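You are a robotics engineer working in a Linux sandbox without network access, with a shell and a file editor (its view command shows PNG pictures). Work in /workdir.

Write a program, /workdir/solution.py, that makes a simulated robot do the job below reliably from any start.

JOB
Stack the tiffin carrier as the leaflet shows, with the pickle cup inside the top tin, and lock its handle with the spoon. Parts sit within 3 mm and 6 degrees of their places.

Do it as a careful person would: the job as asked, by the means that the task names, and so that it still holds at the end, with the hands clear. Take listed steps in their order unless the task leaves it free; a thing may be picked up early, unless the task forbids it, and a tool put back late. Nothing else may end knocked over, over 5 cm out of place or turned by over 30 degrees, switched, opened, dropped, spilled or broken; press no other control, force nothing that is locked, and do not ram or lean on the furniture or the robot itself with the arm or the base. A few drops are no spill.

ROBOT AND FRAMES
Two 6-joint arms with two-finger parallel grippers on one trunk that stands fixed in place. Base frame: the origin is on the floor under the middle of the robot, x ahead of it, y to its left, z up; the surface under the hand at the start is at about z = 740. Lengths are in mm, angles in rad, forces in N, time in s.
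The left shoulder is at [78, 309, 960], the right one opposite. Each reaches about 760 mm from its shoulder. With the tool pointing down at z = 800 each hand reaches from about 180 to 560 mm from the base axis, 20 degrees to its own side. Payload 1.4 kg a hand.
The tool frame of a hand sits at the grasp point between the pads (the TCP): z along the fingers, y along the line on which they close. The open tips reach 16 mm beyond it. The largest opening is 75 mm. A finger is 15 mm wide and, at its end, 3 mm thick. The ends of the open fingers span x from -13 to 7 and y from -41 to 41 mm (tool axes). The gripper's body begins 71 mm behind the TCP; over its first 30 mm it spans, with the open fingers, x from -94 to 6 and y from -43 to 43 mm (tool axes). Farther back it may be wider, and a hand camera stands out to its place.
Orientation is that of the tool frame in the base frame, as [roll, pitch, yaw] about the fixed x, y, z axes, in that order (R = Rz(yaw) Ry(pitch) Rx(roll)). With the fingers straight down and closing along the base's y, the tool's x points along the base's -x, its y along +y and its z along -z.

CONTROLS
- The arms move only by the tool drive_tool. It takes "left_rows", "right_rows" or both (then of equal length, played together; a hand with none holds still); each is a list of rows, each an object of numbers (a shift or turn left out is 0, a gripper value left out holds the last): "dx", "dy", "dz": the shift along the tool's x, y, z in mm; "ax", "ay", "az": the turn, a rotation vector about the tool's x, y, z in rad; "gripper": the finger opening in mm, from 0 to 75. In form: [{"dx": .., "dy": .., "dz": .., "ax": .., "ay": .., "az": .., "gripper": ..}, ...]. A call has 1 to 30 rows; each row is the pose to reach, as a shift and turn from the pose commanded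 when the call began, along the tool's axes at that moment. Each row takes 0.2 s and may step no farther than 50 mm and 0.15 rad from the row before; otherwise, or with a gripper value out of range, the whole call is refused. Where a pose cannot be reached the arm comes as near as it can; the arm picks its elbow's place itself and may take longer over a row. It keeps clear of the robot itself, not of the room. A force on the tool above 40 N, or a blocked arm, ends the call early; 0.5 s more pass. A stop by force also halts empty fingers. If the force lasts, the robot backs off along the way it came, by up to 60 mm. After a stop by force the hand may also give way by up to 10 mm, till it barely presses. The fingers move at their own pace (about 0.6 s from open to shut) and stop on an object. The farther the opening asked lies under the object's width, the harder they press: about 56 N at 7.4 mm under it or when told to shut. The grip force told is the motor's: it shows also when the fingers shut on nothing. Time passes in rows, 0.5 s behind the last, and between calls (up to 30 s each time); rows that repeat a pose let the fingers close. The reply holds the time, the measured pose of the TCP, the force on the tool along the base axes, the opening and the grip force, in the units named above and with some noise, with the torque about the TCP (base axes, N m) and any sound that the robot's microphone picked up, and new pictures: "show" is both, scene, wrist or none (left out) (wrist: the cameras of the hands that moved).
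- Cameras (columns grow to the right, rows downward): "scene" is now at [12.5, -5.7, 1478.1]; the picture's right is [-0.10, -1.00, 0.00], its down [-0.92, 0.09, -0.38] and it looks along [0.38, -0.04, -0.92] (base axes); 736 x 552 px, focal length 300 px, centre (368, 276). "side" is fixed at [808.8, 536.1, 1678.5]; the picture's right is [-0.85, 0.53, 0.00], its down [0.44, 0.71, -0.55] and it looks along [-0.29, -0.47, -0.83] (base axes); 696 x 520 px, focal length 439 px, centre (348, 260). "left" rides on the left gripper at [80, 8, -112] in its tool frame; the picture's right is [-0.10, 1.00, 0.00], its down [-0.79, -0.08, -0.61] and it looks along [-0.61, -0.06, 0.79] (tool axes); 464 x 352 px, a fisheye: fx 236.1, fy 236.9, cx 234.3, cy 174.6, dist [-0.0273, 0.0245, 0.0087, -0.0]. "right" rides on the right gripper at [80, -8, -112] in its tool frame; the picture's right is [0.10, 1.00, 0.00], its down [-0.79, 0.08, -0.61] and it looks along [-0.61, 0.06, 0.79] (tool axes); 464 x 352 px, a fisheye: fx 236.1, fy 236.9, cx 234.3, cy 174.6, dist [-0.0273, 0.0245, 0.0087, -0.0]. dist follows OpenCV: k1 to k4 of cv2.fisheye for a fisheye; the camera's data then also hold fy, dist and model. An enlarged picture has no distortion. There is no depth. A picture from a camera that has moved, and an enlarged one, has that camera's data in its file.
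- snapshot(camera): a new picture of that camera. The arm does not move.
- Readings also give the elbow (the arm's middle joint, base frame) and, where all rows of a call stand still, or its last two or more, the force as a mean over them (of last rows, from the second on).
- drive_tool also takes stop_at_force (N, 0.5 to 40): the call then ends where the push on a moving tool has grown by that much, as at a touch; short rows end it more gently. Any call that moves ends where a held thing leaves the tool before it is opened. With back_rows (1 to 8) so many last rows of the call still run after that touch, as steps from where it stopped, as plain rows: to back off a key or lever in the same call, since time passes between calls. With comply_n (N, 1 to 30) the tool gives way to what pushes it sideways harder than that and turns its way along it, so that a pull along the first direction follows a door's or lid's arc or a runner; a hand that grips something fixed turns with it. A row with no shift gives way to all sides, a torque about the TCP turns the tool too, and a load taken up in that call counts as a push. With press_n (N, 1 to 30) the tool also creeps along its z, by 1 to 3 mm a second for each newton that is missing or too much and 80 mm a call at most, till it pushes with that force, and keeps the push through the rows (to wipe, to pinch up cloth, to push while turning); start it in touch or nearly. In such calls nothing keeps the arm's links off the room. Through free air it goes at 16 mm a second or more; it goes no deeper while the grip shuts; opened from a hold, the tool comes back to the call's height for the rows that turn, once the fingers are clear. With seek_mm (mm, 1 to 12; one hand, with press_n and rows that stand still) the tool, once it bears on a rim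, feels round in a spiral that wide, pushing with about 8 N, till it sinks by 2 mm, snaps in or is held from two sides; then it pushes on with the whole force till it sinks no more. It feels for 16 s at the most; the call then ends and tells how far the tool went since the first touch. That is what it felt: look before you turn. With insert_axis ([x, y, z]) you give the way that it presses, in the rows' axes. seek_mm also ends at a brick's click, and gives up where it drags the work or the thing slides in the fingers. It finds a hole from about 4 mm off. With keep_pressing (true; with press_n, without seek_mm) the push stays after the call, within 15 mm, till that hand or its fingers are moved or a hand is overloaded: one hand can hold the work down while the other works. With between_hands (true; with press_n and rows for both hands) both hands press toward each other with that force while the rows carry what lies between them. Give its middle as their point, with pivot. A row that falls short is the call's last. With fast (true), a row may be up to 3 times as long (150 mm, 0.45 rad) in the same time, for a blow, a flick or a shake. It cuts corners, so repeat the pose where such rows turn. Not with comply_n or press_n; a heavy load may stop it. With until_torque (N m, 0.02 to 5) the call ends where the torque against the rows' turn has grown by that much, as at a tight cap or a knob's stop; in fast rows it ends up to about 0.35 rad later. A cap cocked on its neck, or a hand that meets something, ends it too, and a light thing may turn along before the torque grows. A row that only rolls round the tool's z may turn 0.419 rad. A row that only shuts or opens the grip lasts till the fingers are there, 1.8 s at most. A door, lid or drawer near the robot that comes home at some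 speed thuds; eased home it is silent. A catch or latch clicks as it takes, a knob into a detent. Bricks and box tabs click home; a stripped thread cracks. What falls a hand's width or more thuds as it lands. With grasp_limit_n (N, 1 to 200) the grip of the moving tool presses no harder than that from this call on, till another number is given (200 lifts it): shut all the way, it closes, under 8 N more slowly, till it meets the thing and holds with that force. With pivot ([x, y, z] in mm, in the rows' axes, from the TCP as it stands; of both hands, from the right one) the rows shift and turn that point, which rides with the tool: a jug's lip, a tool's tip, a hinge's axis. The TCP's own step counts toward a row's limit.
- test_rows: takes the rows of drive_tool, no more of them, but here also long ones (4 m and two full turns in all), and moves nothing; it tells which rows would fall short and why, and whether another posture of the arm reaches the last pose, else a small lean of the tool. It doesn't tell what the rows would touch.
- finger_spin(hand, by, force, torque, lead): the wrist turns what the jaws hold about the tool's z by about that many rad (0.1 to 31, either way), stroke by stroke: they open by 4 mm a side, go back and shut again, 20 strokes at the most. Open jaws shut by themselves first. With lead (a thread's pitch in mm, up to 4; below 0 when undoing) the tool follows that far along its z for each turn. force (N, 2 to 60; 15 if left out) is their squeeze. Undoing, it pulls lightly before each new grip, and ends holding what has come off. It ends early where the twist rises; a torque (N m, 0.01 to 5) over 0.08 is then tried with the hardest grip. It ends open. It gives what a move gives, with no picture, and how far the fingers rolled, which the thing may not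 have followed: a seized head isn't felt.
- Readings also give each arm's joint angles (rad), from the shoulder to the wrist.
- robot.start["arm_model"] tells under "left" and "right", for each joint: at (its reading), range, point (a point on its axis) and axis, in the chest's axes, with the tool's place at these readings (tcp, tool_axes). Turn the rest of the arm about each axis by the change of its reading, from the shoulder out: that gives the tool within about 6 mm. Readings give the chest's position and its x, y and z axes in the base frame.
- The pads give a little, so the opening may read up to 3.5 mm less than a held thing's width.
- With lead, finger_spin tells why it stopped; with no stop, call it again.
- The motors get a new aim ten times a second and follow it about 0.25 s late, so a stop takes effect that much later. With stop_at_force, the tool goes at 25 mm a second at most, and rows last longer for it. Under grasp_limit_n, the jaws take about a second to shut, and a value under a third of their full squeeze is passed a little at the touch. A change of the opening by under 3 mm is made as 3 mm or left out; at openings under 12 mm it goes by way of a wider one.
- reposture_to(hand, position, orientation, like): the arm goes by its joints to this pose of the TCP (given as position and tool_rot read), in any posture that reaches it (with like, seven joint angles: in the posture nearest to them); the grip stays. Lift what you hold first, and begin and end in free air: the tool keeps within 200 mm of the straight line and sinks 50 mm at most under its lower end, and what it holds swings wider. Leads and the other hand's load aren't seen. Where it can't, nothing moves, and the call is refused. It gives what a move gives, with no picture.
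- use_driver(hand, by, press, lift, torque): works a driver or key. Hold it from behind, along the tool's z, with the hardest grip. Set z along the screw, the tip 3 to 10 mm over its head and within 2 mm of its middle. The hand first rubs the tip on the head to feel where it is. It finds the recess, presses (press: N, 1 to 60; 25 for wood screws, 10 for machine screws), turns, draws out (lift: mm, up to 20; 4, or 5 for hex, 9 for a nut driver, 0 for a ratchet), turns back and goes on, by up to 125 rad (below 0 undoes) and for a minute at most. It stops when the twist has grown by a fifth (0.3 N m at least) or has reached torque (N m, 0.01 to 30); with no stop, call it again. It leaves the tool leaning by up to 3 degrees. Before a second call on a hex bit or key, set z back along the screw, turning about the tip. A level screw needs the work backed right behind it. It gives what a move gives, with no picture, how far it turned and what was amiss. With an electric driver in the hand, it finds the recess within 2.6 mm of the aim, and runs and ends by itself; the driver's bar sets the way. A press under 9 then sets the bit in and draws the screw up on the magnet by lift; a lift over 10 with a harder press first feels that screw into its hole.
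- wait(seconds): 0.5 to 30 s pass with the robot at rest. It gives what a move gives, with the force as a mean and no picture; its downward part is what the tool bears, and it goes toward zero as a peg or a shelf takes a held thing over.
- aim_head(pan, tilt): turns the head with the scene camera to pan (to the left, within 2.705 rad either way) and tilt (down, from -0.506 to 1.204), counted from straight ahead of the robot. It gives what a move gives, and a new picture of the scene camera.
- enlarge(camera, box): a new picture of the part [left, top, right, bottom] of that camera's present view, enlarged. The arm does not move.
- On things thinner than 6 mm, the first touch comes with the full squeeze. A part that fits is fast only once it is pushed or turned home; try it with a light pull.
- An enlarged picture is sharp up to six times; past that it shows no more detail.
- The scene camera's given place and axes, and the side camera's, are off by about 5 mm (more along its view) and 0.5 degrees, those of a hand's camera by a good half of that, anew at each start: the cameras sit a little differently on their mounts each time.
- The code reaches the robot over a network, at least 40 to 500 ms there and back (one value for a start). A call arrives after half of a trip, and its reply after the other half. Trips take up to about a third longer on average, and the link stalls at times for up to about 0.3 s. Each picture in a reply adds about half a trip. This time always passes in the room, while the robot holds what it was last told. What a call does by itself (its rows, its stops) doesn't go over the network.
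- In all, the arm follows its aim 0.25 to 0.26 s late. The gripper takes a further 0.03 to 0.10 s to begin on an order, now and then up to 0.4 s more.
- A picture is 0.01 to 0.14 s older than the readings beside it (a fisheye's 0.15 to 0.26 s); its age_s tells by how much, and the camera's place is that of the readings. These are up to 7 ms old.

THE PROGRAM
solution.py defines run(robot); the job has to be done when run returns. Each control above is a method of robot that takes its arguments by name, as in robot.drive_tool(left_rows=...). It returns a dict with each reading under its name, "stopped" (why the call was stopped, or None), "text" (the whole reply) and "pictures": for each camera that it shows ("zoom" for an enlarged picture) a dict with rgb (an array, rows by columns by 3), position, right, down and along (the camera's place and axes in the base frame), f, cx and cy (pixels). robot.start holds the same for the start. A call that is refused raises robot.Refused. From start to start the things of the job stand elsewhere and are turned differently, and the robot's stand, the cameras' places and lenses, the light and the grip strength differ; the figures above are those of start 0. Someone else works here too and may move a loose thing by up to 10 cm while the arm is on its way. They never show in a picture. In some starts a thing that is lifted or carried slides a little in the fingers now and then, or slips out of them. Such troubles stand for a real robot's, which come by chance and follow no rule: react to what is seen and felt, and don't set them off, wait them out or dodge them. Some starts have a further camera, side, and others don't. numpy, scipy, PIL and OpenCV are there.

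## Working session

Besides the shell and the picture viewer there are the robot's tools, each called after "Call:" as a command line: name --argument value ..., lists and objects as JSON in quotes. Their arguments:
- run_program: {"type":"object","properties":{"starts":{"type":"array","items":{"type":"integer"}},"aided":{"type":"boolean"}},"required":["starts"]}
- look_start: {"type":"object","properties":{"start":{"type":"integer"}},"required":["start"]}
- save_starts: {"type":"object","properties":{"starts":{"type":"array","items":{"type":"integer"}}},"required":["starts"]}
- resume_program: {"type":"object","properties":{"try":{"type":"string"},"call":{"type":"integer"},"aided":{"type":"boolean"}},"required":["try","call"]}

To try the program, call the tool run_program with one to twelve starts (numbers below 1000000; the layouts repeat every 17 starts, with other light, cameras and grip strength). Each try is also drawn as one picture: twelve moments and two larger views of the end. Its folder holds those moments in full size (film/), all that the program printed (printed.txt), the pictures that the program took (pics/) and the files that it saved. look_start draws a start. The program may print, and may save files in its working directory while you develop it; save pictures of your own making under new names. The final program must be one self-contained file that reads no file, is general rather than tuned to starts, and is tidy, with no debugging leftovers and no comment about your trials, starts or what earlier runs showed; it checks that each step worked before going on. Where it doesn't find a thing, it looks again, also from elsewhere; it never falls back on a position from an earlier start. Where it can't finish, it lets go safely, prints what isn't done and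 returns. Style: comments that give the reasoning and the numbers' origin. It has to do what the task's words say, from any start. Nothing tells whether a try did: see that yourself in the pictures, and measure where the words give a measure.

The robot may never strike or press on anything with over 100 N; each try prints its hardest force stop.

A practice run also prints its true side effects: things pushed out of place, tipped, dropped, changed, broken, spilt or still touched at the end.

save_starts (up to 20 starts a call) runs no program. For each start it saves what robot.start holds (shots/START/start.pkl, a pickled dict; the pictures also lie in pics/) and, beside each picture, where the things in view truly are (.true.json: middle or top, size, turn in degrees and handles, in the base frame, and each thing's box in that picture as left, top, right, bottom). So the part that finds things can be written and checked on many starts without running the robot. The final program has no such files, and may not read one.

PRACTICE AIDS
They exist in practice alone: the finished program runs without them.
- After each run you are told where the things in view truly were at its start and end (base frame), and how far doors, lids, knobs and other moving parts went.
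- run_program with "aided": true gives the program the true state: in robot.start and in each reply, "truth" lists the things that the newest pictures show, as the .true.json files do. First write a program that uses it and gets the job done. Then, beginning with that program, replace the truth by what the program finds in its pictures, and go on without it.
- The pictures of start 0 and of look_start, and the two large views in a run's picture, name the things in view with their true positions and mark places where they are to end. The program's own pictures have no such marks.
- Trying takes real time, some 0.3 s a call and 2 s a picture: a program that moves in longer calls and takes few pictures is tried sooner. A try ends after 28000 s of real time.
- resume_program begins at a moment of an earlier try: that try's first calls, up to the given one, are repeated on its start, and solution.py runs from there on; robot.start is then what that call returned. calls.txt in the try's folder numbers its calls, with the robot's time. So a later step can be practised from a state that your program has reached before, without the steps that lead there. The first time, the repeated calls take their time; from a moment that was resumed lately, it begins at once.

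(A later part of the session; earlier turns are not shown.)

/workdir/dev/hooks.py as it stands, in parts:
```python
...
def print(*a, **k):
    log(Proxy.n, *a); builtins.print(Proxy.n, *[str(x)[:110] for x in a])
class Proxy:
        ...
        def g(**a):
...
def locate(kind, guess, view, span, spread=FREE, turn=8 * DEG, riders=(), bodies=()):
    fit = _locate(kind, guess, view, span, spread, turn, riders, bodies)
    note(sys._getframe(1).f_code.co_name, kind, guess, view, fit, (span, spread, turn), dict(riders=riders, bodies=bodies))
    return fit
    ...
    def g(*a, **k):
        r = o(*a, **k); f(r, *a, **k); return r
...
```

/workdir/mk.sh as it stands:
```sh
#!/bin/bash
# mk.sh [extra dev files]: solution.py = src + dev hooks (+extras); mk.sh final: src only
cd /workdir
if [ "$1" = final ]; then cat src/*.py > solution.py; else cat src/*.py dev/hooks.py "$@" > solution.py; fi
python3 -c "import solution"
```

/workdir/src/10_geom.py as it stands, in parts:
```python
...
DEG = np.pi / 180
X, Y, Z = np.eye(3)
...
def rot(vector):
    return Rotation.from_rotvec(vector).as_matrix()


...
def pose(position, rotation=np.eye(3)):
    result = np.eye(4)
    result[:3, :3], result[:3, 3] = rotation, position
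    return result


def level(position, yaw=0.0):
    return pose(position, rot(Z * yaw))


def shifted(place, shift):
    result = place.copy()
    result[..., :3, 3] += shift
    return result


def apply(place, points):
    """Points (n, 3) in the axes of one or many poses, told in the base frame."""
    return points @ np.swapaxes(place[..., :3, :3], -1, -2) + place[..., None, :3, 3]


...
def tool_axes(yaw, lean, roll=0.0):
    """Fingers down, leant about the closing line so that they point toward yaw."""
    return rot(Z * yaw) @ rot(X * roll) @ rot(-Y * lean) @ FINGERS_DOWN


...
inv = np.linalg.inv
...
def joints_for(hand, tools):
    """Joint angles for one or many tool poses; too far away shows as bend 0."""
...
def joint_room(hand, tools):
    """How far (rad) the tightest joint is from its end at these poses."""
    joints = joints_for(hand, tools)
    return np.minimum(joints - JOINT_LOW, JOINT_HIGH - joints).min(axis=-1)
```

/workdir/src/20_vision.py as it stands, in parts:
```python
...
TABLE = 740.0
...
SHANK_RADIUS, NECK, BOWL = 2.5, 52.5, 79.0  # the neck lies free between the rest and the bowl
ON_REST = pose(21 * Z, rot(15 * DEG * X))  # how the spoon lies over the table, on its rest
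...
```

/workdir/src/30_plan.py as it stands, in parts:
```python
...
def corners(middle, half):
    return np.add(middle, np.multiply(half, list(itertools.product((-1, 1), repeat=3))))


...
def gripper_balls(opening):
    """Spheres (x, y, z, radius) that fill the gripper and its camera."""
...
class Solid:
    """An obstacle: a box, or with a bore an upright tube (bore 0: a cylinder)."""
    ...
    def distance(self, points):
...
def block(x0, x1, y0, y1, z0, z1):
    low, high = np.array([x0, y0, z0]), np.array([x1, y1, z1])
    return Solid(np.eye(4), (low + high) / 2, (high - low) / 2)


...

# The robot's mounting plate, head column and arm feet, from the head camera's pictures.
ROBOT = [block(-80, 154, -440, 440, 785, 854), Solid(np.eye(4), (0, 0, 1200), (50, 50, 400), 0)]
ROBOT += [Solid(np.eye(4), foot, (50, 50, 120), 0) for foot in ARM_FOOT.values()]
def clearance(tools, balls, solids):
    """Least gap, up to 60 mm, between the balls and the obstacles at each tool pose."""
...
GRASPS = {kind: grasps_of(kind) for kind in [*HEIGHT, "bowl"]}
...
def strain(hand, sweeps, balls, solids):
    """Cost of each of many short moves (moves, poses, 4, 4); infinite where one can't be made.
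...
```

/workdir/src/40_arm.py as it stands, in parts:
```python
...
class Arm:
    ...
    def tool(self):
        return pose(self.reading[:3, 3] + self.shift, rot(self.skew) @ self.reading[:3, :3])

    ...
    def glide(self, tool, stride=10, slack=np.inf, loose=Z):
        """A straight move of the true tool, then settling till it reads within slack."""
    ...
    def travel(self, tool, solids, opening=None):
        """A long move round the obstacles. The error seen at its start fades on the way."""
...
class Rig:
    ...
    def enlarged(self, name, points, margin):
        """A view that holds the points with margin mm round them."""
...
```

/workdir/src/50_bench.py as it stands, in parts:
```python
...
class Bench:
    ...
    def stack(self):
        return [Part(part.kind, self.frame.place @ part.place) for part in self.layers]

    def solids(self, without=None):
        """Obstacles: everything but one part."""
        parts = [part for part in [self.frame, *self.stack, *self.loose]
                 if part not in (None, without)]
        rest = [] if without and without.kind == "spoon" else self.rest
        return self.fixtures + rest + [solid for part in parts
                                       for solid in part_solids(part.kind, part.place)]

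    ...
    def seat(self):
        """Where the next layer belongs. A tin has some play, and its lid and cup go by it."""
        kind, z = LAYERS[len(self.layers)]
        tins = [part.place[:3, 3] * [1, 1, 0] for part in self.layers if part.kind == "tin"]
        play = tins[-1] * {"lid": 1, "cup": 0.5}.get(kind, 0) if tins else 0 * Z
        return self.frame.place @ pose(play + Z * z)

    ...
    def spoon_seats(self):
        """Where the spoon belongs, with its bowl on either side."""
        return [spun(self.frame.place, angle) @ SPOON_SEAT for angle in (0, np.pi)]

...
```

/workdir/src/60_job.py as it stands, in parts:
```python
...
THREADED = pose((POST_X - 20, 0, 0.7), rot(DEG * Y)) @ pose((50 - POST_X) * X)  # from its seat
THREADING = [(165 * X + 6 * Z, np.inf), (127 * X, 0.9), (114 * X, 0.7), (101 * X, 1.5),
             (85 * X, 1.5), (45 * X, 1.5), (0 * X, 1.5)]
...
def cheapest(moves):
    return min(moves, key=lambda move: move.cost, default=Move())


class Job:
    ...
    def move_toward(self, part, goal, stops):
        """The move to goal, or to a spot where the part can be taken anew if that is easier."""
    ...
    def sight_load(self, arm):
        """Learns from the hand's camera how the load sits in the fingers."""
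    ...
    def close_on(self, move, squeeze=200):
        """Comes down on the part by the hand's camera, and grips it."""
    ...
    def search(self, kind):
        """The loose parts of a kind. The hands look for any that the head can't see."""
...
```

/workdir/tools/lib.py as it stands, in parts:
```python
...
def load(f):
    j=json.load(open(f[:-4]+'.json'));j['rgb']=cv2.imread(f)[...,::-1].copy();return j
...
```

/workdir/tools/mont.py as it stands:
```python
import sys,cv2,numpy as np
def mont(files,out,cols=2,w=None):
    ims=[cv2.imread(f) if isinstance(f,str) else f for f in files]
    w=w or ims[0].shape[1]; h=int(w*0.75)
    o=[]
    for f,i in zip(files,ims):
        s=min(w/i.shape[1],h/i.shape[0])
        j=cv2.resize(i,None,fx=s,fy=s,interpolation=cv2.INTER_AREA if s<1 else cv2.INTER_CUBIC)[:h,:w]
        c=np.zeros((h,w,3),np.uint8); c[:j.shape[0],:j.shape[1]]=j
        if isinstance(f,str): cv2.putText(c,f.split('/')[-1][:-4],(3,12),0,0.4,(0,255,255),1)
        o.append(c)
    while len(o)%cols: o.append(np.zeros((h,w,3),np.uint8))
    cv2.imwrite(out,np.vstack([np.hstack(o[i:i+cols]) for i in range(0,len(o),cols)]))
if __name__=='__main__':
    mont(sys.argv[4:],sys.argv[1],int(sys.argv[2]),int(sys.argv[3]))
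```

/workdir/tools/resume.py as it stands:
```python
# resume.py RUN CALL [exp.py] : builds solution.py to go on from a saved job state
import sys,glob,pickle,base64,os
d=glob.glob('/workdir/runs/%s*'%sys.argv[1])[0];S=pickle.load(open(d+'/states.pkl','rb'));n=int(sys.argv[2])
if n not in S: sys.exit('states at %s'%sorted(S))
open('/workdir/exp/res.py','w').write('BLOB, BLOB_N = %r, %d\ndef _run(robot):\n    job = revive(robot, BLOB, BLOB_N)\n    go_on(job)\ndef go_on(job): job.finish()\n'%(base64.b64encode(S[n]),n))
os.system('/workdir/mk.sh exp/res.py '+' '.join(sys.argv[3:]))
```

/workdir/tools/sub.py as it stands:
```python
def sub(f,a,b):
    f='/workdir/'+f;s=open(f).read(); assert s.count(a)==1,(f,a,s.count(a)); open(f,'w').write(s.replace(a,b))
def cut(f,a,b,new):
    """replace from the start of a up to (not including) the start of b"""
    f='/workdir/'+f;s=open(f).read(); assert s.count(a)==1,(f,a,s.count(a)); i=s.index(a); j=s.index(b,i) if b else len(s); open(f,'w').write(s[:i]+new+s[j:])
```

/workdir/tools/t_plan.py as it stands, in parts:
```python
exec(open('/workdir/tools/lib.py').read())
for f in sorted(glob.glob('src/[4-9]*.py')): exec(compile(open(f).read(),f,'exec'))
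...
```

```bash
cd /workdir && cat > tools/t_probe.py <<'E'
exec(open('/workdir/tools/lib.py').read())
import re
R=pickle.load(open('runs/025_start10/probe.pkl','rb'))
print(R[15][-1][:300])
B=gripper_balls(16)
for y,yaw,lean,roll,T,t in R:
    m=re.search(r'fall short: row ([\d, ]+)\(row \d+: ([^;]*)',t)
    if not m: print(yaw,lean,roll,'none',clearance(np.array(T[-1:]),B,ROBOT[:1]));continue
    rows=[int(a) for a in m.group(1).replace(',',' ').split()]
    i=rows[0]-1
    P=apply(T[i],B[:,:3]);g=ROBOT[0].distance(P)-B[:,3];k=np.argmin(g)
    print(yaw,lean,roll,'x',T[i][0,3],m.group(2)[:22],'gap %.1f'%g[k],B[k],P[k],'room %.2f'%joint_room('right',T[i]))
E
python3 tools/t_probe.py | cut -c1-150
```

```text
right hand would fall short: row 17, 18, 19, 20, 21, 22, 23, 24, 25, 26, 27, 28, 29, 30 (row 17: the arm would meet the robot's body; short by 5.0 mm 
60 0 -15 x 290.0 the arm would meet the gap 47.1 [  89.    0. -124.   25.] [ 217.7 -111.   887.8] room 0.94
60 0 0 x 290.0 the arm would meet the gap 74.1 [  89.    0. -124.   25.] [ 245.5 -127.1  892. ] room 0.88
60 0 15 x 175.0 the arm would meet the gap 2.1 [ -5.  30. -79.  14.] [170.1 -41.4 852.1] room 0.92
60 0 30 x 165.0 the arm would meet the gap 2.6 [  1.1  11.9 -11.    3.9] [160.3 -48.5 783.5] room 0.93
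60 10 -15 x 290.0 the arm would meet the gap 35.0 [  89.    0. -124.   25.] [ 211.5 -130.7  871. ] room 0.98
60 10 0 x 210.0 the arm would meet the gap -4.3 [  89.    0. -124.   25.] [ 155.4 -144.6  874.7] room 0.81
60 10 15 x 195.0 the arm would meet the gap -5.1 [  89.    0. -124.   25.] [ 164.3 -158.4  871. ] room 0.79
60 10 30 x 175.0 the arm would meet the gap -10.9 [  89.    0. -124.   25.] [ 166.6 -171.2  860.4] room 0.77
60 20 -15 x 245.0 the arm would meet the gap -16.3 [  89.    0. -124.   25.] [ 162.7 -148.   851.1] room 0.69
60 20 0 x 225.0 the arm would meet the gap -17.0 [  89.    0. -124.   25.] [ 162.  -159.2  854.1] room 0.65
60 20 15 x 210.0 the arm would meet the gap -12.7 [  89.    0. -124.   25.] [ 166.3 -170.3  851.1] room 0.64
60 20 30 x 195.0 the arm would meet the gap -9.7 [  89.    0. -124.   25.] [ 169.3 -180.7  842.5] room 0.65
60 30 -15 x 250.0 the arm would meet the gap -12.6 [  89.    0. -124.   25.] [ 166.4 -162.3  828.7] room 0.51
60 30 0 x 235.0 the arm would meet the gap -13.5 [  89.    0. -124.   25.] [ 165.5 -170.4  830.9] room 0.49
60 30 15 x 220.0 the arm would meet the gap -14.4 [  89.    0. -124.   25.] [ 164.6 -178.6  828.7] room 0.49
60 30 30 x 210.0 the arm would meet the gap -11.3 [  89.    0. -124.   25.] [ 167.7 -186.2  822.5] room 0.52
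75 0 -15 x 290.0 the arm would meet the gap 63.7 [  89.    0. -124.   25.] [ 236.  -127.7  887.8] room 1.04
75 0 0 x 290.0 the arm would meet the gap 94.2 [  89.    0. -124.   25.] [ 267. -136.  892.] room 0.89
75 0 15 x 290.0 the arm would meet the gap 115.1 [ -5.  30. -79.  14.] [283.1 -43.  852.1] room 0.69
75 0 30 x 165.0 the arm would meet the gap 2.3 [  1.1  11.9 -11.    3.9] [160.1 -49.8 783.5] room 0.83
75 10 -15 x 290.0 the arm would meet the gap 57.8 [  89.    0. -124.   25.] [ 235.1 -148.3  871. ] room 0.91
75 10 0 x 200.0 the arm would meet the gap 0.7 [ -5.  30. -79.  14.] [168.7 -50.7 846.7] room 0.78
75 10 15 x 180.0 the arm would meet the gap 1.4 [ -5.  30. -79.  14.] [169.4 -56.3 851.8] room 0.81
75 10 30 x 170.0 the arm would meet the gap 6.7 [  1.1  11.9 -11.    3.9] [164.4 -51.6 783.2] room 0.89
75 20 -15 x 220.0 the arm would meet the gap -13.1 [  89.    0. -124.   25.] [ 165.9 -166.   851.1] room 0.58
75 20 0 x 200.0 the arm would meet the gap -11.6 [  89.    0. -124.   25.] [ 167.4 -171.7  854.1] room 0.60
75 20 15 x 185.0 the arm would meet the gap -5.1 [  89.    0. -124.   25.] [ 173.9 -177.5  851.1] room 0.65
75 20 30 x 170.0 the arm would meet the gap -0.0 [  89.    0. -124.   25.] [ 179.  -182.9  842.5] room 0.71
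75 30 -15 x 220.0 the arm would meet the gap -10.7 [  89.    0. -124.   25.] [ 168.3 -180.1  828.7] room 0.40
75 30 0 x 205.0 the arm would meet the gap -10.0 [  89.    0. -124.   25.] [ 169.  -184.3  830.9] room 0.44
75 30 15 x 185.0 the arm would meet the gap -14.3 [  89.    0. -124.   25.] [ 164.7 -188.5  828.7] room 0.47
75 30 30 x 175.0 the arm would meet the gap -9.6 [  89.    0. -124.   25.] [ 169.4 -192.5  822.5] room 0.55
90 0 -15 x 290.0 the arm would meet the gap 72.6 [ -5.  30. -79.  14.] [240.6 -45.  836.5] room 1.01
90 0 0 x 290.0 the arm would meet the gap 92.0 [-83.  30. -79.  14.] [260.  33. 847.] room 0.90
90 0 15 x 290.0 the arm would meet the gap 113.5 [-83.  30. -79.  14.] [281.5  33.  852.1] room 0.63
90 0 30 x 290.0 the arm would meet the gap 120.3 [-6.7  9.8 13.   3. ] [275.  -43.3 761.6] room 0.33
90 10 -15 x 290.0 the arm would meet the gap 69.2 [-83.  30. -79.  14.] [237.2  18.  849.3] room 0.84
90 10 0 x 200.0 the arm would meet the gap 2.0 [-36.2  30.  -79.   14. ] [170.  -28.1 852.1] room 0.78
90 10 15 x 180.0 the arm would meet the gap 3.4 [ -5.  30. -79.  14.] [171.4 -58.8 851.8] room 0.88
90 10 30 x 165.0 the arm would meet the gap 2.4 [  1.1  11.9 -11.    3.9] [160.  -53.  783.2] room 0.87
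90 20 -15 x 225.0 the arm would meet the gap 2.4 [-83.  30. -79.  14.] [169.5   1.  859.4] room 0.53
90 20 0 x 195.0 the arm would meet the gap -3.0 [-20.6  30.  -79.   14. ] [165.  -57.7 849.3] room 0.61
90 20 15 x 180.0 the arm would meet the gap 2.7 [ -5.  30. -79.  14.] [170.7 -72.3 849.1] room 0.72
90 20 30 x 165.0 the arm would meet the gap 2.2 [  1.1  11.9 -11.    3.9] [159.7 -54.8 782.6] room 0.84
90 30 -15 x 225.0 the arm would meet the gap 2.3 [-67.4  30.  -79.   14. ] [169.6 -31.1 858.9] room 0.38
90 30 0 x 195.0 the arm would meet the gap -3.0 [-20.6  30.  -79.   14. ] [165.  -71.7 846.7] room 0.45
90 30 15 x 180.0 the arm would meet the gap 1.4 [ -5.  30. -79.  14.] [169.4 -85.2 844.3] room 0.56
90 30 30 x 170.0 the arm would meet the gap 6.8 [  1.1  11.9 -11.    3.9] [164.2 -56.4 781.7] room 0.71
105 0 -15 x 290.0 the arm would meet the gap 52.8 [-83.  30. -79.  14.] [220.8  17.4 836.5] room 0.91
105 0 0 x 290.0 the arm would meet the gap 71.5 [-83.  30. -79.  14.] [239.5  22.4 847. ] room 0.92
105 0 15 x 290.0 the arm would meet the gap 92.3 [-83.  30. -79.  14.] [260.3  28.  852.1] room 0.59
105 0 30 x 290.0 the arm would meet the gap 112.1 [-78.7  21.  -56.   13. ] [279.1  28.6 827. ] room 0.25
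105 10 -15 x 290.0 the arm would meet the gap 53.4 [-83.  30. -79.  14.] [221.4   2.  849.3] room 0.78
105 10 0 x 290.0 the arm would meet the gap 75.6 [-83.  30. -79.  14.] [243.4   7.9 860.2] room 1.03
105 10 15 x 245.0 the arm would meet the gap 55.3 [-83.  30. -79.  14.] [222.5  14.4 864.8] room 0.82
105 10 30 x 290.0 the arm would meet the gap 118.9 [-6.7  9.8 13.   3. ] [273.9 -45.1 762.8] room 0.35
105 20 -15 x 240.0 the arm would meet the gap 5.9 [-83.  30. -79.  14.] [173.2 -15.1 859.4] room 0.54
105 20 0 x 210.0 the arm would meet the gap 6.9 [-67.4  30.  -79.   14. ] [171.6 -22.7 865.3] room 0.67
105 20 15 x 185.0 the arm would meet the gap 4.1 [-78.7  21.  -56.   13. ] [171.1   3.  850.3] room 0.82
105 20 30 x 170.0 the arm would meet the gap 4.2 [-20.4  11.1  -2.    3.1] [160.2 -33.5 781.2] room 0.85
105 30 -15 x 235.0 the arm would meet the gap 7.2 [-83.  30. -79.  14.] [171.2 -33.6 866.4] room 0.42
105 30 0 x 205.0 the arm would meet the gap 7.4 [-78.7  21.  -56.   13. ] [174.3 -16.6 855.9] room 0.54
105 30 15 x 180.0 the arm would meet the gap 5.5 [-78.7  21.  -56.   13. ] [172.  -10.6 858.3] room 0.68
105 30 30 x 165.0 the arm would meet the gap 0.2 [-20.4  11.1  -2.    3.1] [157.2 -34.9 783.9] room 0.82
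120 0 -15 x 290.0 the arm would meet the gap 37.7 [-83.  30. -79.  14.] [205.7  -2.8 836.5] room 0.83
120 0 0 x 290.0 the arm would meet the gap 54.5 [-83.  30. -79.  14.] [222.5   6.9 847. ] room 0.91
120 0 15 x 290.0 the arm would meet the gap 73.1 [-83.  30. -79.  14.] [241.1  17.6 852.1] room 0.58
120 0 30 x 290.0 the arm would meet the gap 92.1 [-78.7  21.  -56.   13. ] [259.1  23.1 827. ] room 0.20
120 10 -15 x 250.0 the arm would meet the gap 2.2 [-83.  30. -79.  14.] [170.2 -17.5 849.3] room 0.64
120 10 0 x 290.0 the arm would meet the gap 62.3 [-83.  30. -79.  14.] [230.   -6.1 860.2] room 0.84
120 10 15 x 290.0 the arm would meet the gap 84.2 [-83.  30. -79.  14.] [251.6   6.4 864.8] room 0.64
120 10 30 x 290.0 the arm would meet the gap 103.2 [-78.7  21.  -56.   13. ] [270.2  16.8 838.1] room 0.26
120 20 -15 x 245.0 the arm would meet the gap 4.2 [-83.  30. -79.  14.] [171.4 -33.6 859.4] room 0.55
120 20 0 x 220.0 the arm would meet the gap 7.4 [-78.7  21.  -56.   13. ] [174.4 -13.  847.5] room 0.74
120 20 15 x 200.0 the arm would meet the gap 5.9 [-78.7  21.  -56.   13. ] [172.9  -2.4 850.3] room 0.92
120 20 30 x 270.0 the arm would meet the gap 94.3 [-78.7  21.  -56.   13. ] [261.3   8.3 847.4] room 0.37
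120 30 -15 x 235.0 the arm would meet the gap 5.5 [-83.  30. -79.  14.] [169.1 -50.7 866.4] room 0.47
120 30 0 x 210.0 the arm would meet the gap 4.8 [-78.7  21.  -56.   13. ] [171.7 -25.7 855.9] room 0.64
120 30 15 x 190.0 the arm would meet the gap 5.5 [-78.7  21.  -56.   13. ] [172.  -14.  858.3] room 0.84
120 30 30 x 170.0 the arm would meet the gap 1.5 [-20.4  11.1  -2.    3.1] [158.5 -37.4 783.9] room 0.76
```

```bash
cd /workdir && cat > /tmp/a.py <<'E'
exec(open('/workdir/tools/lib.py').read())
import re
R=pickle.load(open('runs/025_start10/probe.pkl','rb'))
for y,yaw,lean,roll,T,t in R:
    if (yaw,lean) in((60,0),(90,0),(105,10)) or (yaw,lean,roll)==(120,20,30):
        m=re.search(r'fall short: row ([\d, ]+)\((.*)',t);rows=[int(a) for a in m.group(1).replace(',',' ').split()]
        print(yaw,lean,roll,''.join('X' if i+1 in rows else '.' for i in range(30)),m.group(2)[:90],np.round(joints_for('right',T[rows[0]-1]),2).tolist())
E
python3 /tmp/a.py
```

```text
60 0 -15 XXXXXXXXXXXXXXXXXXXXXXXXXXXXXX row 1: the arm would meet the other arm; short by 116.0 mm and 0.209 rad; no clear posture [0.96, 0.67, 1.61, 0.6, -0.26, 0.09]
60 0 0 XXXXXXXXXXXXXXXXXXXXXXXXXXXXXX row 1: the arm would meet the other arm; short by 107.0 mm and 0.0 rad; no clear posture r [0.85, 0.68, 1.57, 0.66, -0.0, 0.2]
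60 0 15 .......................XXXXXXX row 24: the arm would meet the robot's body; short by 8.0 mm and 0.0 rad; no clear posture [0.99, 0.52, 1.89, 0.51, 0.26, 0.06]
60 0 30 .........................XXXXX row 26: the arm would meet the robot's body; short by 7.0 mm and 0.0 rad; no clear posture [0.89, 0.58, 1.88, 0.53, 0.52, 0.18]
90 0 -15 XXXXXXXXXXXXXXXXXXXXXXXXXXXXXX row 1: the arm would meet the other arm; short by 116.0 mm and 0.471 rad; no clear posture [1.0, 0.57, 1.8, 0.39, -0.22, 0.58]
90 0 0 XXXXXXXXXXXXXXXXXXXXXXXXXXXXXX row 1: the arm would meet the other arm; short by 113.0 mm and 0.419 rad; no clear posture [0.91, 0.65, 1.62, 0.63, -0.0, 0.66]
90 0 15 XXXXXXXXXXXXXXXXXXXXXXXXXXXXXX row 1: the arm would meet the other arm; short by 107.0 mm and 0.454 rad; no clear posture [0.82, 0.79, 1.39, 0.9, 0.19, 0.77]
90 0 30 XXXXXXXXXXXXXXXXXXXXXXXXXXXXXX row 1: the arm would meet the other arm; short by 85.0 mm and 0.436 rad; no clear posture  [0.75, 0.98, 1.11, 1.21, 0.35, 0.89]
105 10 -15 XXXXXXXXXXXXXXXXXXXXXXXXXXXXXX row 1: the arm would meet the other arm; short by 97.0 mm and 0.593 rad; no clear posture  [0.94, 0.43, 2.03, 0.13, -0.03, 0.92]
105 10 0 XXXXXXXXXXXXXXXXXXXXXXXXXXXXXX row 1: the arm would meet the other arm; short by 90.0 mm and 0.506 rad; no clear posture  [0.86, 0.54, 1.78, 0.48, 0.14, 0.96]
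105 10 15 .........XXXXXXXXXXXXXXXXXXXXX row 10: the arm would meet the other arm; short by 6.0 mm and 0.0 rad; no clear posture re [0.89, 0.62, 1.67, 0.72, 0.29, 0.94]
105 10 30 XXXXXXXXXXXXXXXXXXXXXXXXXXXXXX row 1: the arm would meet the other arm; short by 30.0 mm and 0.192 rad; no clear posture  [0.75, 0.94, 1.17, 1.18, 0.39, 1.12]
120 20 30 ....XXXXXXXXXXXXXXXXXXXXXXXXXX row 5: the arm would meet the other arm; short by 7.0 mm and 0.0 rad; no clear posture rea [0.76, 0.9, 1.27, 1.17, 0.46, 1.34]
```

```bash
cd /workdir && cat tools/t_plan.py tools/plan_all.sh; cat > /tmp/a.py <<'E'
exec(open('/workdir/tools/lib.py').read())
B=gripper_balls(16)
for s in range(17):
    T={}
    for f in glob.glob('shots/%d/pics/*.true.json'%s):
        j=json.load(open(f)); j=j if isinstance(j,list) else j.get('things',j)
        for t in j: T[t['name']]=t
    t=T.get('locking spoon')
    if not t: print(s,'none');continue
    P=level((*t['centre'][:2],TABLE),t['yaw']*DEG)@ON_REST
    out=[]
    for g in GRASPS['spoon']:
        if abs(g.family[1]/DEG-20)<1: out.append('%d:%d'%(g.family[0],clearance(P@g.tool@g.way_in,B,ROBOT[:1]).min()))
    print(s,apply(P,X[None]*NECK)[0],t['yaw'],' '.join(out))
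E
python3 /tmp/a.py
```

```text
exec(open('/workdir/tools/lib.py').read())
for f in sorted(glob.glob('src/[4-9]*.py')): exec(compile(open(f).read(),f,'exec'))
N={'tiffin frame':'frame','tiffin tin':'tin','tin lid':'lid','pickle cup':'cup','carrying handle':'handle','locking spoon':'spoon'}
class FR:
    def __init__(s,p): s.p=p;s.head=camera_place(p);s.arms={'left':None,'right':None}
    def overview(s): return View(s.p,s.head)
def mkjob(i):
    s=pickle.load(open(f'shots/{i}/start.pkl','rb'));T=json.load(open(f'shots/{i}/pics/000_scene.true.json'))['things']
    j=Job.__new__(Job);j.tried=[];j.rig=FR(s['pictures']['scene']);j.arms=j.rig.arms;b=j.bench=Bench(j.rig)
    for f in glob.glob(f'shots/{i}/pics/*.true.json')+glob.glob(f'shots/{i+17}/pics/*.true.json'):
        for t in json.load(open(f))['things']:
            k=N.get(t['name'])
            if k:
                p=Part(k,level((*t['centre'][:2],761 if k=='spoon' else 740),t['yaw']*DEG))
                if k=='frame': b.frame=p;p.place=matched(k,p.place,b.facing_head(p.place[:3,3]))
                elif all(q.distance(p.place)>5 for q in b.loose): b.loose.append(p)
    b.note_rest()
    for near,_,r,l in b.plan.tall_things(b.table):
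        if near>560 and l-r>380 and l>200: b.fixtures.append(block(near,2000,r,l,TABLE,TABLE+280))
    return j
def parkpose(j,h):
    side=np.sign(ARM_FOOT[h][1]);sw=side*np.arcsin(np.clip((abs(j.bench.table[3 if side>0 else 2])-335)/304,.2,.9))
    return pose(ARM_FOOT[h]+rot(Z*sw)@(200,0,30),tool_axes(sw,0))
def show(j,m):
    b=j.bench;g=m.grasp;P=parkpose(j,m.hand);T=m.part.place@g.tool;B=gripper_balls(g.opening);G=shifted(m.goal,m.stops[0][0])@g.tool
    r=[route(m.hand,P,T@g.way_in[0],B,b.solids()),route(m.hand,shifted(T,Z*30),G,np.vstack([B,moved_balls(inv(g.tool),part_balls(m.part.kind))]),b.solids(m.part)),route(m.hand,G,P,B,b.solids())]
    return '%s%s:%s%d/%.0f%s'%(m.part.kind[:3]+('(r%d)'%g.family[0] if m.part.kind=='spoon' else ''),'' if m.stacking or m.part.kind=='frame' and norm(m.goal[:3,3]-j.site[:3,3])<1 else '>(%d,%d)'%tuple(m.goal[:2,3]),m.hand[0].upper(),round(g.family[1]/DEG),m.cost,''.join('!%d'%n for n,x in enumerate(r) if x is None))
if __name__=='__main__':
  for i in map(int,sys.argv[1:]):
    t=time.time();j=mkjob(i);b=j.bench;j.site=j.choose_site();o=[]
    def carry(m):
        o.append(show(j,m));b.forget(m.part)
        if m.stacking and m.part.kind=='spoon': raise Setback('')
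        if m.stacking: b.layers.append(Part(m.part.kind,inv(b.frame.place)@b.seat()))
        elif m.part is b.frame: m.part.place=matched('frame',m.goal,b.facing_head(m.goal[:3,3]))
        else: m.part.place=m.goal;b.loose.append(m.part)
    j.carry=carry;b.find_loose=lambda:None
    fs=b.free_spots;b.free_spots=lambda p,k:[s for s in fs(p,k) if all(q is p or q.distance(pose(s))>140 for q in b.loose if q.kind!='spoon')]
    try:
        while len(o)<20: (j.add_layer if len(b.layers)<8 else j.lock)(False)
    except Setback as e: o.append(str(e))
    print(i,j.site[:2,3],' '.join(o),'%.0fs'%(time.time()-t),flush=True)
#!/bin/bash
cd /workdir; (python3 tools/t_plan.py 0 1 2 3 4 5 6 7 8 2>&1 | tail -9 > /tmp/a1 &  python3 tools/t_plan.py 9 10 11 12 13 14 15 16 2>&1 | tail -8 > /tmp/a2; wait); cat /tmp/a1 /tmp/a2
0 [303.   21.5 761. ] -101.0 -52:36 -45:37 -37:38 -30:39 -22:40 -15:41 -7:40 0:39 7:38 15:35 22:16 30:-3 37:-20
1 [199.7  71.  761. ] -98.0 -52:36 -45:37 -37:33 -30:21 -22:9 -15:-1 -7:-12 0:-23 7:-32 15:-41 22:-47 30:-48 37:-58
2 [261.   83.5 761. ] -90.0 -52:36 -45:37 -37:38 -30:39 -22:40 -15:41 -7:40 0:35 7:19 15:2 22:-14 30:-26 37:-40
3 [239.4 -14.3 761. ] -95.0 -52:36 -45:37 -37:38 -30:39 -22:40 -15:39 -7:26 0:12 7:0 15:-14 22:-25 30:-36 37:-47
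4 [ 199.8 -151.5  761. ] -88.0 -52:36 -45:37 -37:38 -30:26 -22:14 -15:2 -7:-10 0:-20 7:-30 15:-40 22:-47 30:-48 37:-52
5 [289.3   6.6 761. ] -93.0 -52:36 -45:37 -37:38 -30:39 -22:40 -15:41 -7:40 0:39 7:38 15:25 22:7 30:-12 37:-27
6 [182.4 -49.7 761. ] -105.0 -52:22 -45:16 -37:5 -30:-6 -22:-17 -15:-20 -7:-23 0:-30 7:-37 15:-46 22:-47 30:-48 37:-58
7 [302.1 -51.7 761. ] -80.0 -52:36 -45:37 -37:38 -30:39 -22:40 -15:41 -7:40 0:39 7:38 15:35 22:14 30:-7 37:-19
8 [181.  157.5 761. ] -90.0 -52:22 -45:21 -37:18 -30:6 -22:-5 -15:-17 -7:-23 0:-30 7:-37 15:-46 22:-47 30:-48 37:-58
9 [205.3  46.6 761. ] -94.0 -52:36 -45:37 -37:38 -30:29 -22:17 -15:5 -7:-5 0:-16 7:-27 15:-36 22:-46 30:-48 37:-58
10 [ 207.6 -102.7  761. ] -75.0 -52:36 -45:37 -37:38 -30:31 -22:19 -15:7 -7:-4 0:-14 7:-24 15:-33 22:-42 30:-48 37:-48
11 [251.5  94.8 761. ] -96.0 -52:36 -45:37 -37:38 -30:39 -22:40 -15:41 -7:37 0:24 7:11 15:-2 22:-16 30:-29 37:-45
12 [194.7 138.  761. ] -98.0 -52:34 -45:33 -37:28 -30:16 -22:4 -15:-6 -7:-17 0:-28 7:-37 15:-46 22:-47 30:-48 37:-58
13 [185.3 -49.4 761. ] -93.0 -52:26 -45:25 -37:21 -30:9 -22:-2 -15:-14 -7:-23 0:-30 7:-37 15:-46 22:-47 30:-48 37:-58
14 [294.   50.5 761. ] -90.0 -52:36 -45:37 -37:38 -30:39 -22:40 -15:41 -7:40 0:39 7:38 15:30 22:10 30:-10 37:-24
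15 [182.5  -6.3 761. ] -113.0 -52:6 -45:-2 -37:-13 -30:-23 -22:-21 -15:-20 -7:-23 0:-30 7:-37 15:-46 22:-47 30:-48 37:-58
16 [213.2 -95.5 761. ] -92.0 -52:36 -45:37 -37:38 -30:37 -22:25 -15:14 -7:2 0:-10 7:-21 15:-32 22:-41 30:-48 37:-47
```

```bash
cd /workdir && cat > /tmp/a.py <<'E'
exec(open('/workdir/tools/lib.py').read())
B=gripper_balls(16)
for s in (6,8,13,15):
    T={}
    for f in glob.glob('shots/%d/pics/*.true.json'%s):
        j=json.load(open(f)); j=j if isinstance(j,list) else j.get('things',j)
        for t in j: T[t['name']]=t
    t=T.get('locking spoon')
    P=level((*t['centre'][:2],TABLE),t['yaw']*DEG)@ON_REST
    for lean in (0,10,20,30):
      out=[]
      for g in GRASPS['spoon']:
        if abs(g.family[1]/DEG-lean)<1 and g.family[0]<-20:
            W=P@g.tool@g.way_in
            out.append('%d:%s/%.2f,%.2f'%(g.family[0],clearance(W,B,ROBOT[:1]).astype(int),joint_room('right',W).min(),joint_room('left',W).min()))
      print(s,lean,' '.join(out))
E
python3 /tmp/a.py
```

```text
6 0 -52:[45 27 22]/0.45,-0.10 -45:[40 24 22]/0.56,-0.17 -37:[33 22 20]/0.65,-0.24 -30:[27 18  9]/0.72,-0.30 -22:[16  7 -2]/0.77,-0.36
6 10 -52:[45 27 22]/0.64,-0.19 -45:[39 25 21]/0.75,-0.18 -37:[32 22 17]/0.84,-0.26 -30:[26 16  5]/0.81,-0.33 -22:[13  4 -6]/0.77,-0.41
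6 20 -52:[44 28 22]/0.81,-0.59 -45:[37 25 16]/0.76,-0.26 -37:[31 16  5]/0.69,-0.29 -30:[22  6 -6]/0.63,-0.38 -22:[ 10   0 -17]/0.58,-0.46
6 30 -52:[35 21  9]/0.66,-0.67 -45:[24 11  1]/0.58,-0.62 -37:[15  0 -6]/0.51,-0.40 -30:[  8 -10 -15]/0.45,-0.42 -22:[  6 -22 -24]/0.41,-0.53
8 0 -52:[46 27 22]/-0.23,0.15 -45:[40 24 21]/-0.20,0.09 -37:[34 22 19]/-0.20,0.03 -30:[27 16  7]/-0.20,-0.04 -22:[15  4 -4]/-0.00,-0.12
8 10 -52:[46 27 22]/-0.20,0.08 -45:[40 24 21]/0.05,0.01 -37:[34 22 19]/0.30,-0.07 -30:[27 16  7]/0.44,-0.15 -22:[15  4 -4]/0.54,-0.24
8 20 -52:[47 27 22]/0.42,0.01 -45:[40 25 21]/0.57,-0.07 -37:[34 22 18]/0.69,-0.16 -30:[27 16  6]/0.79,-0.25 -22:[15  4 -5]/0.87,-0.37
8 30 -52:[47 28 22]/0.74,-0.05 -45:[41 25 21]/0.85,-0.14 -37:[34 22 16]/0.98,-0.24 -30:[27 13  5]/1.11,-0.35 -22:[14  2 -6]/1.19,-0.48
13 0 -52:[50 31 26]/0.31,-0.27 -45:[44 28 25]/0.44,-0.36 -37:[38 26 23]/0.55,-0.43 -30:[31 20 11]/0.65,-0.51 -22:[19  9  0]/0.74,-0.57
13 10 -52:[50 31 26]/0.47,-0.26 -45:[44 28 25]/0.61,-0.35 -37:[38 26 23]/0.73,-0.43 -30:[31 20 11]/0.83,-0.52 -22:[19  8 -1]/0.80,-0.60
13 20 -52:[50 31 26]/0.63,-0.33 -45:[44 29 25]/0.77,-0.35 -37:[37 26 21]/0.80,-0.45 -30:[30 19  9]/0.71,-0.54 -22:[18  7 -2]/0.63,-0.63
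13 30 -52:[50 32 26]/0.72,-0.66 -45:[44 29 25]/0.74,-0.62 -37:[37 26 18]/0.64,-0.47 -30:[29 15  7]/0.55,-0.57 -22:[16  3 -3]/0.47,-0.67
15 0 -52:[44 26 22]/0.54,0.06 -45:[38 24 21]/0.62,0.01 -37:[32 21 19]/0.68,-0.05 -30:[26 19  9]/0.72,-0.10 -22:[17  8 -1]/0.74,-0.16
15 10 -52:[42 27 22]/0.79,-0.10 -45:[37 24 14]/0.86,-0.03 -37:[31 22  5]/0.92,-0.10 -30:[24 15  0]/0.93,-0.16 -22:[12  4 -7]/0.92,-0.22
15 20 -52:[37 18  6]/0.81,-0.29 -45:[30  7 -2]/0.79,-0.11 -37:[ 26   0 -13]/0.76,-0.15 -30:[ 18  -3 -23]/0.73,-0.22 -22:[  7  -1 -21]/0.72,-0.31
15 30 -52:[ 10   0 -11]/0.63,-0.61 -45:[  2 -10 -19]/0.59,-0.32 -37:[  0 -20 -27]/0.56,-0.21 -30:[  3 -26 -35]/0.54,-0.30 -22:[  1 -24 -44]/0.52,-0.40
```

```bash
cd /workdir
cat > /tmp/a.py <<'E'
exec(open('/workdir/tools/lib.py').read())
B=gripper_balls(75)
for sx,sy in ((350,0),(410,0),(380,-70),(380,70)):
  F=level((sx,sy,TABLE),np.arctan2(sy,sx)-np.pi/2);print(sx,sy)
  S=ROBOT+[Solid(F,Z*97,(71,71,97),0)]
  for r in (260,320):
   for el in (10,25,40):
    o=[]
    for az in range(120,241,15):
        d=rot(Z*az*DEG)@rot(-Y*el*DEG)@X
        ax=tool_axes((az+180)*DEG,(58-el)*DEG)
        T=F@pose(np.array([50,0,156])+r*d-ax@(80,0,-112),ax)
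        o.append('%d:%4.1f(%3d)'%(az,strain('left',T[None,None],B,S)[0],np.arctan2(d[1],d[2])/DEG+30))
    print(r,el,' '.join(o))
E
python3 /tmp/a.py
```

```text
350 0
260 10 120: inf(108) 135: inf(105) 150: inf(100) 165: inf( 85) 180: inf( 30) 195: inf(-25) 210: inf(-40) 225: inf(-45) 240: 3.3(-48)
260 25 120: inf( 91) 135: inf( 86) 150: inf( 76) 165: 3.2( 59) 180: 3.1( 30) 195: 3.1(  0) 210: 3.1(-16) 225: 3.1(-26) 240: 2.3(-31)
260 40 120: inf( 75) 135: inf( 70) 150: inf( 60) 165: 1.8( 47) 180: 0.4( 30) 195: 0.2( 12) 210: 0.1(  0) 225: 0.1(-10) 240: 0.1(-15)
320 10 120: inf(108) 135: inf(105) 150: inf(100) 165: 0.2( 85) 180: 0.0( 30) 195: 0.0(-25) 210: 0.1(-40) 225: 0.1(-45) 240: 0.0(-48)
320 25 120: inf( 91) 135: inf( 86) 150: inf( 76) 165: 1.0( 59) 180: 0.1( 30) 195: 0.0(  0) 210: 0.0(-16) 225: 0.0(-26) 240: 0.0(-31)
320 40 120: inf( 75) 135: inf( 70) 150: inf( 60) 165: inf( 47) 180: 1.8( 30) 195: 0.5( 12) 210: 0.3(  0) 225: 0.3(-10) 240: 0.4(-15)
410 0
260 10 120: inf(108) 135: inf(105) 150: inf(100) 165: inf( 85) 180: inf( 30) 195: inf(-25) 210: inf(-40) 225: inf(-45) 240: 3.3(-48)
260 25 120: inf( 91) 135: inf( 86) 150: inf( 76) 165: 4.3( 59) 180: 3.1( 30) 195: 3.1(  0) 210: 3.1(-16) 225: 3.1(-26) 240: 2.3(-31)
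260 40 120: inf( 75) 135: inf( 70) 150: inf( 60) 165: inf( 47) 180: 2.3( 30) 195: 0.5( 12) 210: 0.2(  0) 225: 0.2(-10) 240: 0.2(-15)
320 10 120: inf(108) 135: inf(105) 150: inf(100) 165: 1.7( 85) 180: 0.0( 30) 195: 0.0(-25) 210: 0.0(-40) 225: 0.0(-45) 240: 0.0(-48)
320 25 120: inf( 91) 135: inf( 86) 150: inf( 76) 165: inf( 59) 180: 0.2( 30) 195: 0.0(  0) 210: 0.0(-16) 225: 0.0(-26) 240: 0.0(-31)
320 40 120: inf( 75) 135: inf( 70) 150: inf( 60) 165: inf( 47) 180: inf( 30) 195: 1.4( 12) 210: 0.5(  0) 225: 0.3(-10) 240: 0.5(-15)
380 -70
260 10 120: inf(108) 135: inf(105) 150: inf(100) 165: inf( 85) 180: inf( 30) 195: inf(-25) 210: inf(-40) 225: inf(-45) 240: 3.3(-48)
260 25 120: inf( 91) 135: inf( 86) 150: inf( 76) 165: inf( 59) 180: 3.2( 30) 195: 3.1(  0) 210: 3.1(-16) 225: 3.1(-26) 240: 2.3(-31)
260 40 120: inf( 75) 135: inf( 70) 150: inf( 60) 165: inf( 47) 180: inf( 30) 195: 2.1( 12) 210: 0.7(  0) 225: 0.5(-10) 240: 0.6(-15)
320 10 120: inf(108) 135: inf(105) 150: inf(100) 165: inf( 85) 180: 0.0( 30) 195: 0.0(-25) 210: 0.0(-40) 225: 0.0(-45) 240: 0.0(-48)
320 25 120: inf( 91) 135: inf( 86) 150: inf( 76) 165: inf( 59) 180: 0.4( 30) 195: 0.0(  0) 210: 0.0(-16) 225: 0.0(-26) 240: 0.0(-31)
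320 40 120: inf( 75) 135: inf( 70) 150: inf( 60) 165: inf( 47) 180: inf( 30) 195: 3.6( 12) 210: 0.9(  0) 225: 0.6(-10) 240: 0.7(-15)
380 70
260 10 120: inf(108) 135: inf(105) 150: inf(100) 165: inf( 85) 180: inf( 30) 195: inf(-25) 210: inf(-40) 225: inf(-45) 240: 3.3(-48)
260 25 120: inf( 91) 135: inf( 86) 150: 5.2( 76) 165: 3.2( 59) 180: 3.1( 30) 195: 3.1(  0) 210: 3.1(-16) 225: 3.1(-26) 240: 2.3(-31)
260 40 120: inf( 75) 135: inf( 70) 150: inf( 60) 165: 1.0( 47) 180: 0.3( 30) 195: 0.1( 12) 210: 0.1(  0) 225: 0.1(-10) 240: 0.1(-15)
320 10 120: inf(108) 135: inf(105) 150: inf(100) 165: 0.3( 85) 180: 0.0( 30) 195: 0.0(-25) 210: 0.1(-40) 225: 0.2(-45) 240: 0.0(-48)
320 25 120: inf( 91) 135: inf( 86) 150: inf( 76) 165: 0.9( 59) 180: 0.1( 30) 195: 0.0(  0) 210: 0.0(-16) 225: 0.0(-26) 240: 0.0(-31)
320 40 120: inf( 75) 135: inf( 70) 150: inf( 60) 165: inf( 47) 180: 1.4( 30) 195: 0.5( 12) 210: 0.3(  0) 225: 0.2(-10) 240: 0.4(-15)
```

```bash
cd /workdir && cp -r src bak/src_1435 && python3 - <<'E'
exec(open('tools/sub.py').read())
sub('src/30_plan.py','''# The robot's mounting plate, head column and arm feet, from the head camera's pictures.
ROBOT = [block(-80, 154, -440, 440, 785, 854),''','''# The robot's mounting plate, head column and arm feet, from the head camera's pictures. The
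# plate has 12 mm added, by which the robot itself keeps off it.
ROBOT = [block(-80, 162, -440, 440, 785, 860),''')
E
cat > exp/e24.py <<'E'
def tr(tag):
    for t in Proxy.last.get('truth') or []:
        if t['name'] in('locking spoon',): print(tag,t['centre'],t['yaw'],t['tilt'],t['foot_top_z'])
def go_on(job):
    b=job.bench
    move=cheapest(job.move_toward(sp,seat@THREADED,THREADING) for sp in job.search('spoon') for seat in b.spoon_seats()[:1])
    arm=job.close_on(move);load=arm.load
    arm.glide(shifted(arm.tool,Z*30));job.sight_load(arm);tr('lifted')
    load.in_hand=inv(load.grasp.tool)
    arm.travel(shifted(move.goal,move.stops[0][0])@inv(load.in_hand),b.solids(move.part))
    job.sight_load(arm);tr('arrived')
    w=job.arms['left'];F=b.frame.place
    pts=apply(F,corners((110,0,170),(185,10,25)))
    job.rig.enlarged('scene',pts,20)
    for az,el,r,lean in((240,10,300,58),(225,18,280,50),(255,15,260,55),(215,8,300,60)):
        d=rot(Z*az*DEG)@rot(-Y*el*DEG)@X;ax=tool_axes((az+180)*DEG,lean*DEG)
        try: w.travel(F@pose(np.array([50,0,156])+r*d-ax@(80,0,-112),ax),b.solids(),75)
        except Setback as e: print(e);continue
        job.rig.robot.snapshot(camera='left')
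        v=job.rig.enlarged('left',pts,20)
        v=job.rig.enlarged('left',b.stack[-1].body,30);locate('handle',b.stack[-1].place,v,36)
E
python3 tools/resume.py 024_start10 508 exp/e24.py
```

```text
(no output)
```

Call:
resume_program --try "024_start10" --call 508 --aided true

```text
start 10: the program ran to its end; ended at 844 s after 5 calls; force stops 0; side effects: none; picture: runs/026_start10/film.png
truly, at the start (base frame, mm): tiffin frame middle [404.0, 7.0, 829.0], turned -95.0 degrees; tiffin tin middle [520.0, 186.0, 764.0], turned -118.0 degrees; tin lid middle [312.0, 173.0, 750.0], turned -92.0 degrees; tiffin tin middle [586.0, -75.0, 764.0], turned 104.0 degrees; tin lid middle [340.0, -147.0, 750.0], turned -79.0 degrees; tiffin tin middle [366.0, 466.0, 764.0], turned -42.0 degrees; tin lid middle [364.0, -316.0, 750.0], turned 48.0 degrees; pickle cup middle [316.0, 278.0, 752.0], turned -176.0 degrees; carrying handle middle [285.0, 20.0, 763.0], turned -90.0 degrees; locking spoon middle [194.0, -52.0, 761.0], turned -75.0 degrees; spoon rest middle [193.0, -47.0, 752.0], turned -75.0 degrees
truly, at the end (base frame, mm): tiffin frame middle [348.0, -4.0, 829.0], turned -95.0 degrees; tiffin tin middle [349.0, -5.0, 815.0], turned 85.0 degrees; tin lid middle [349.0, -6.0, 878.0], turned -69.0 degrees; tiffin tin middle [349.0, -5.0, 862.0], turned -95.0 degrees; tin lid middle [348.0, -5.0, 785.0], turned -64.0 degrees; tiffin tin middle [348.0, -4.0, 769.0], turned -95.0 degrees; tin lid middle [349.0, -4.0, 832.0], turned -158.0 degrees; pickle cup middle [350.0, -4.0, 854.0], turned 41.0 degrees; carrying handle middle [348.0, -3.0, 912.0], turned -96.0 degrees; locking spoon middle [194.0, -52.0, 761.0], turned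 -75.0 degrees; spoon rest middle [193.0, -47.0, 752.0], turned -75.0 degrees

    f(*a, **k); return o(*a, **k)
                       ~^^^^^^^^^
  File "solution.py", line 1651, in close_on
    arm.glide(stop, slack=slack, loose=0 * Z)
    ~~~~~~~~~^^^^^^^^^^^^^^^^^^^^^^^^^^^^^^^^
  File "solution.py", line 1064, in glide
    self.insist(self.follow([between(self.reading, goal, share)
    ~~~~~~~~~~~^^^^^^^^^^^^^^^^^^^^^^^^^^^^^^^^^^^^^^^^^^^^^^^^
                             for share in np.linspace(0.08, 1, 12)], stride))
                             ^^^^^^^^^^^^^^^^^^^^^^^^^^^^^^^^^^^^^^^^^^^^^^^^
  File "solution.py", line 1058, in insist
    raise Setback(f"the {self.hand} arm was stopped: {stopped}")
<run_path>.Setback: the right arm was stopped: out of reach

spo@510 cpu 2
```

```bash
cd /workdir && cat runs/026_start10/log.txt | cut -c1-330 | head -12; grep -n "block(-80" src/30_plan.py
```

```text
TAKE 510 t=0 spoon right [198.  -44.3 761. ] -> [349.1 -48.2 896.2] lean 20 cost 0.7 -7.5
 512 sight_part spoon  0.60/0.60 [194.  -56.7 759.9] t10.9 y-77 d[ -3.9 -12.4  -1.1] r[  1.  -10.8  -1.3] F[ 0 -1  1] T 194 -52 761 y-75 t15
   !! 513 None ["right hand out of reach, approached as far as the arm can: row 7 (row 7: the arm would meet the robot's body; short by 3.0 mm and 0.017 rad)"]
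Traceback (most recent call last):
  File "solution.py", line 1957, in run
    try: _run(Proxy(robot))
         ~~~~^^^^^^^^^^^^^^
  File "solution.py", line 1964, in _run
    go_on(job)
    ~~~~~^^^^^
  File "solution.py", line 1972, in go_on
    arm=job.close_on(move);load=arm.load
121:ROBOT = [block(-80, 162, -440, 440, 785, 860), Solid(np.eye(4), (0, 0, 1200), (50, 50, 400), 0)]
```

```bash
cd /workdir && sed -i 's/^    b=job.bench$/    b=job.bench;b.loose=[];b.fixtures[0]=ROBOT[0]/' exp/e24.py && python3 tools/resume.py 024_start10 508 exp/e24.py
```

```text
(no output)
```

Call:
resume_program --try "024_start10" --call 508 --aided true

```text
start 10: the program ran to its end; ended at 866 s after 20 calls; force stops 0; side effects: spoon rest is still touched; picture: runs/027_start10/film.png
truly, at the start (base frame, mm): tiffin frame middle [404.0, 7.0, 829.0], turned -95.0 degrees; tiffin tin middle [520.0, 186.0, 764.0], turned -118.0 degrees; tin lid middle [312.0, 173.0, 750.0], turned -92.0 degrees; tiffin tin middle [586.0, -75.0, 764.0], turned 104.0 degrees; tin lid middle [340.0, -147.0, 750.0], turned -79.0 degrees; tiffin tin middle [366.0, 466.0, 764.0], turned -42.0 degrees; tin lid middle [364.0, -316.0, 750.0], turned 48.0 degrees; pickle cup middle [316.0, 278.0, 752.0], turned -176.0 degrees; carrying handle middle [285.0, 20.0, 763.0], turned -90.0 degrees; locking spoon middle [194.0, -52.0, 761.0], turned -75.0 degrees; spoon rest middle [193.0, -47.0, 752.0], turned -75.0 degrees
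truly, at the end (base frame, mm): tiffin frame middle [348.0, -4.0, 829.0], turned -95.0 degrees; tiffin tin middle [349.0, -5.0, 815.0], turned 85.0 degrees; tin lid middle [349.0, -6.0, 878.0], turned -69.0 degrees; tiffin tin middle [349.0, -5.0, 862.0], turned -95.0 degrees; tin lid middle [348.0, -5.0, 785.0], turned -64.0 degrees; tiffin tin middle [348.0, -4.0, 769.0], turned -95.0 degrees; tin lid middle [349.0, -4.0, 832.0], turned -158.0 degrees; carrying handle middle [348.0, -3.0, 912.0], turned -96.0 degrees; locking spoon middle [194.0, -50.0, 761.0], turned -75.0 degrees; spoon rest middle [193.0, -45.0, 752.0], turned -75.0 degrees

    f(*a, **k); return o(*a, **k)
                       ~^^^^^^^^^
  File "solution.py", line 1651, in close_on
    arm.glide(stop, slack=slack, loose=0 * Z)
    ~~~~~~~~~^^^^^^^^^^^^^^^^^^^^^^^^^^^^^^^^
  File "solution.py", line 1064, in glide
    self.insist(self.follow([between(self.reading, goal, share)
    ~~~~~~~~~~~^^^^^^^^^^^^^^^^^^^^^^^^^^^^^^^^^^^^^^^^^^^^^^^^
                             for share in np.linspace(0.08, 1, 12)], stride))
                             ^^^^^^^^^^^^^^^^^^^^^^^^^^^^^^^^^^^^^^^^^^^^^^^^
  File "solution.py", line 1058, in insist
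    raise Setback(f"the {self.hand} arm was stopped: {stopped}")
<run_path>.Setback: the right arm was stopped: out of reach

spo@511 cpu 2
```

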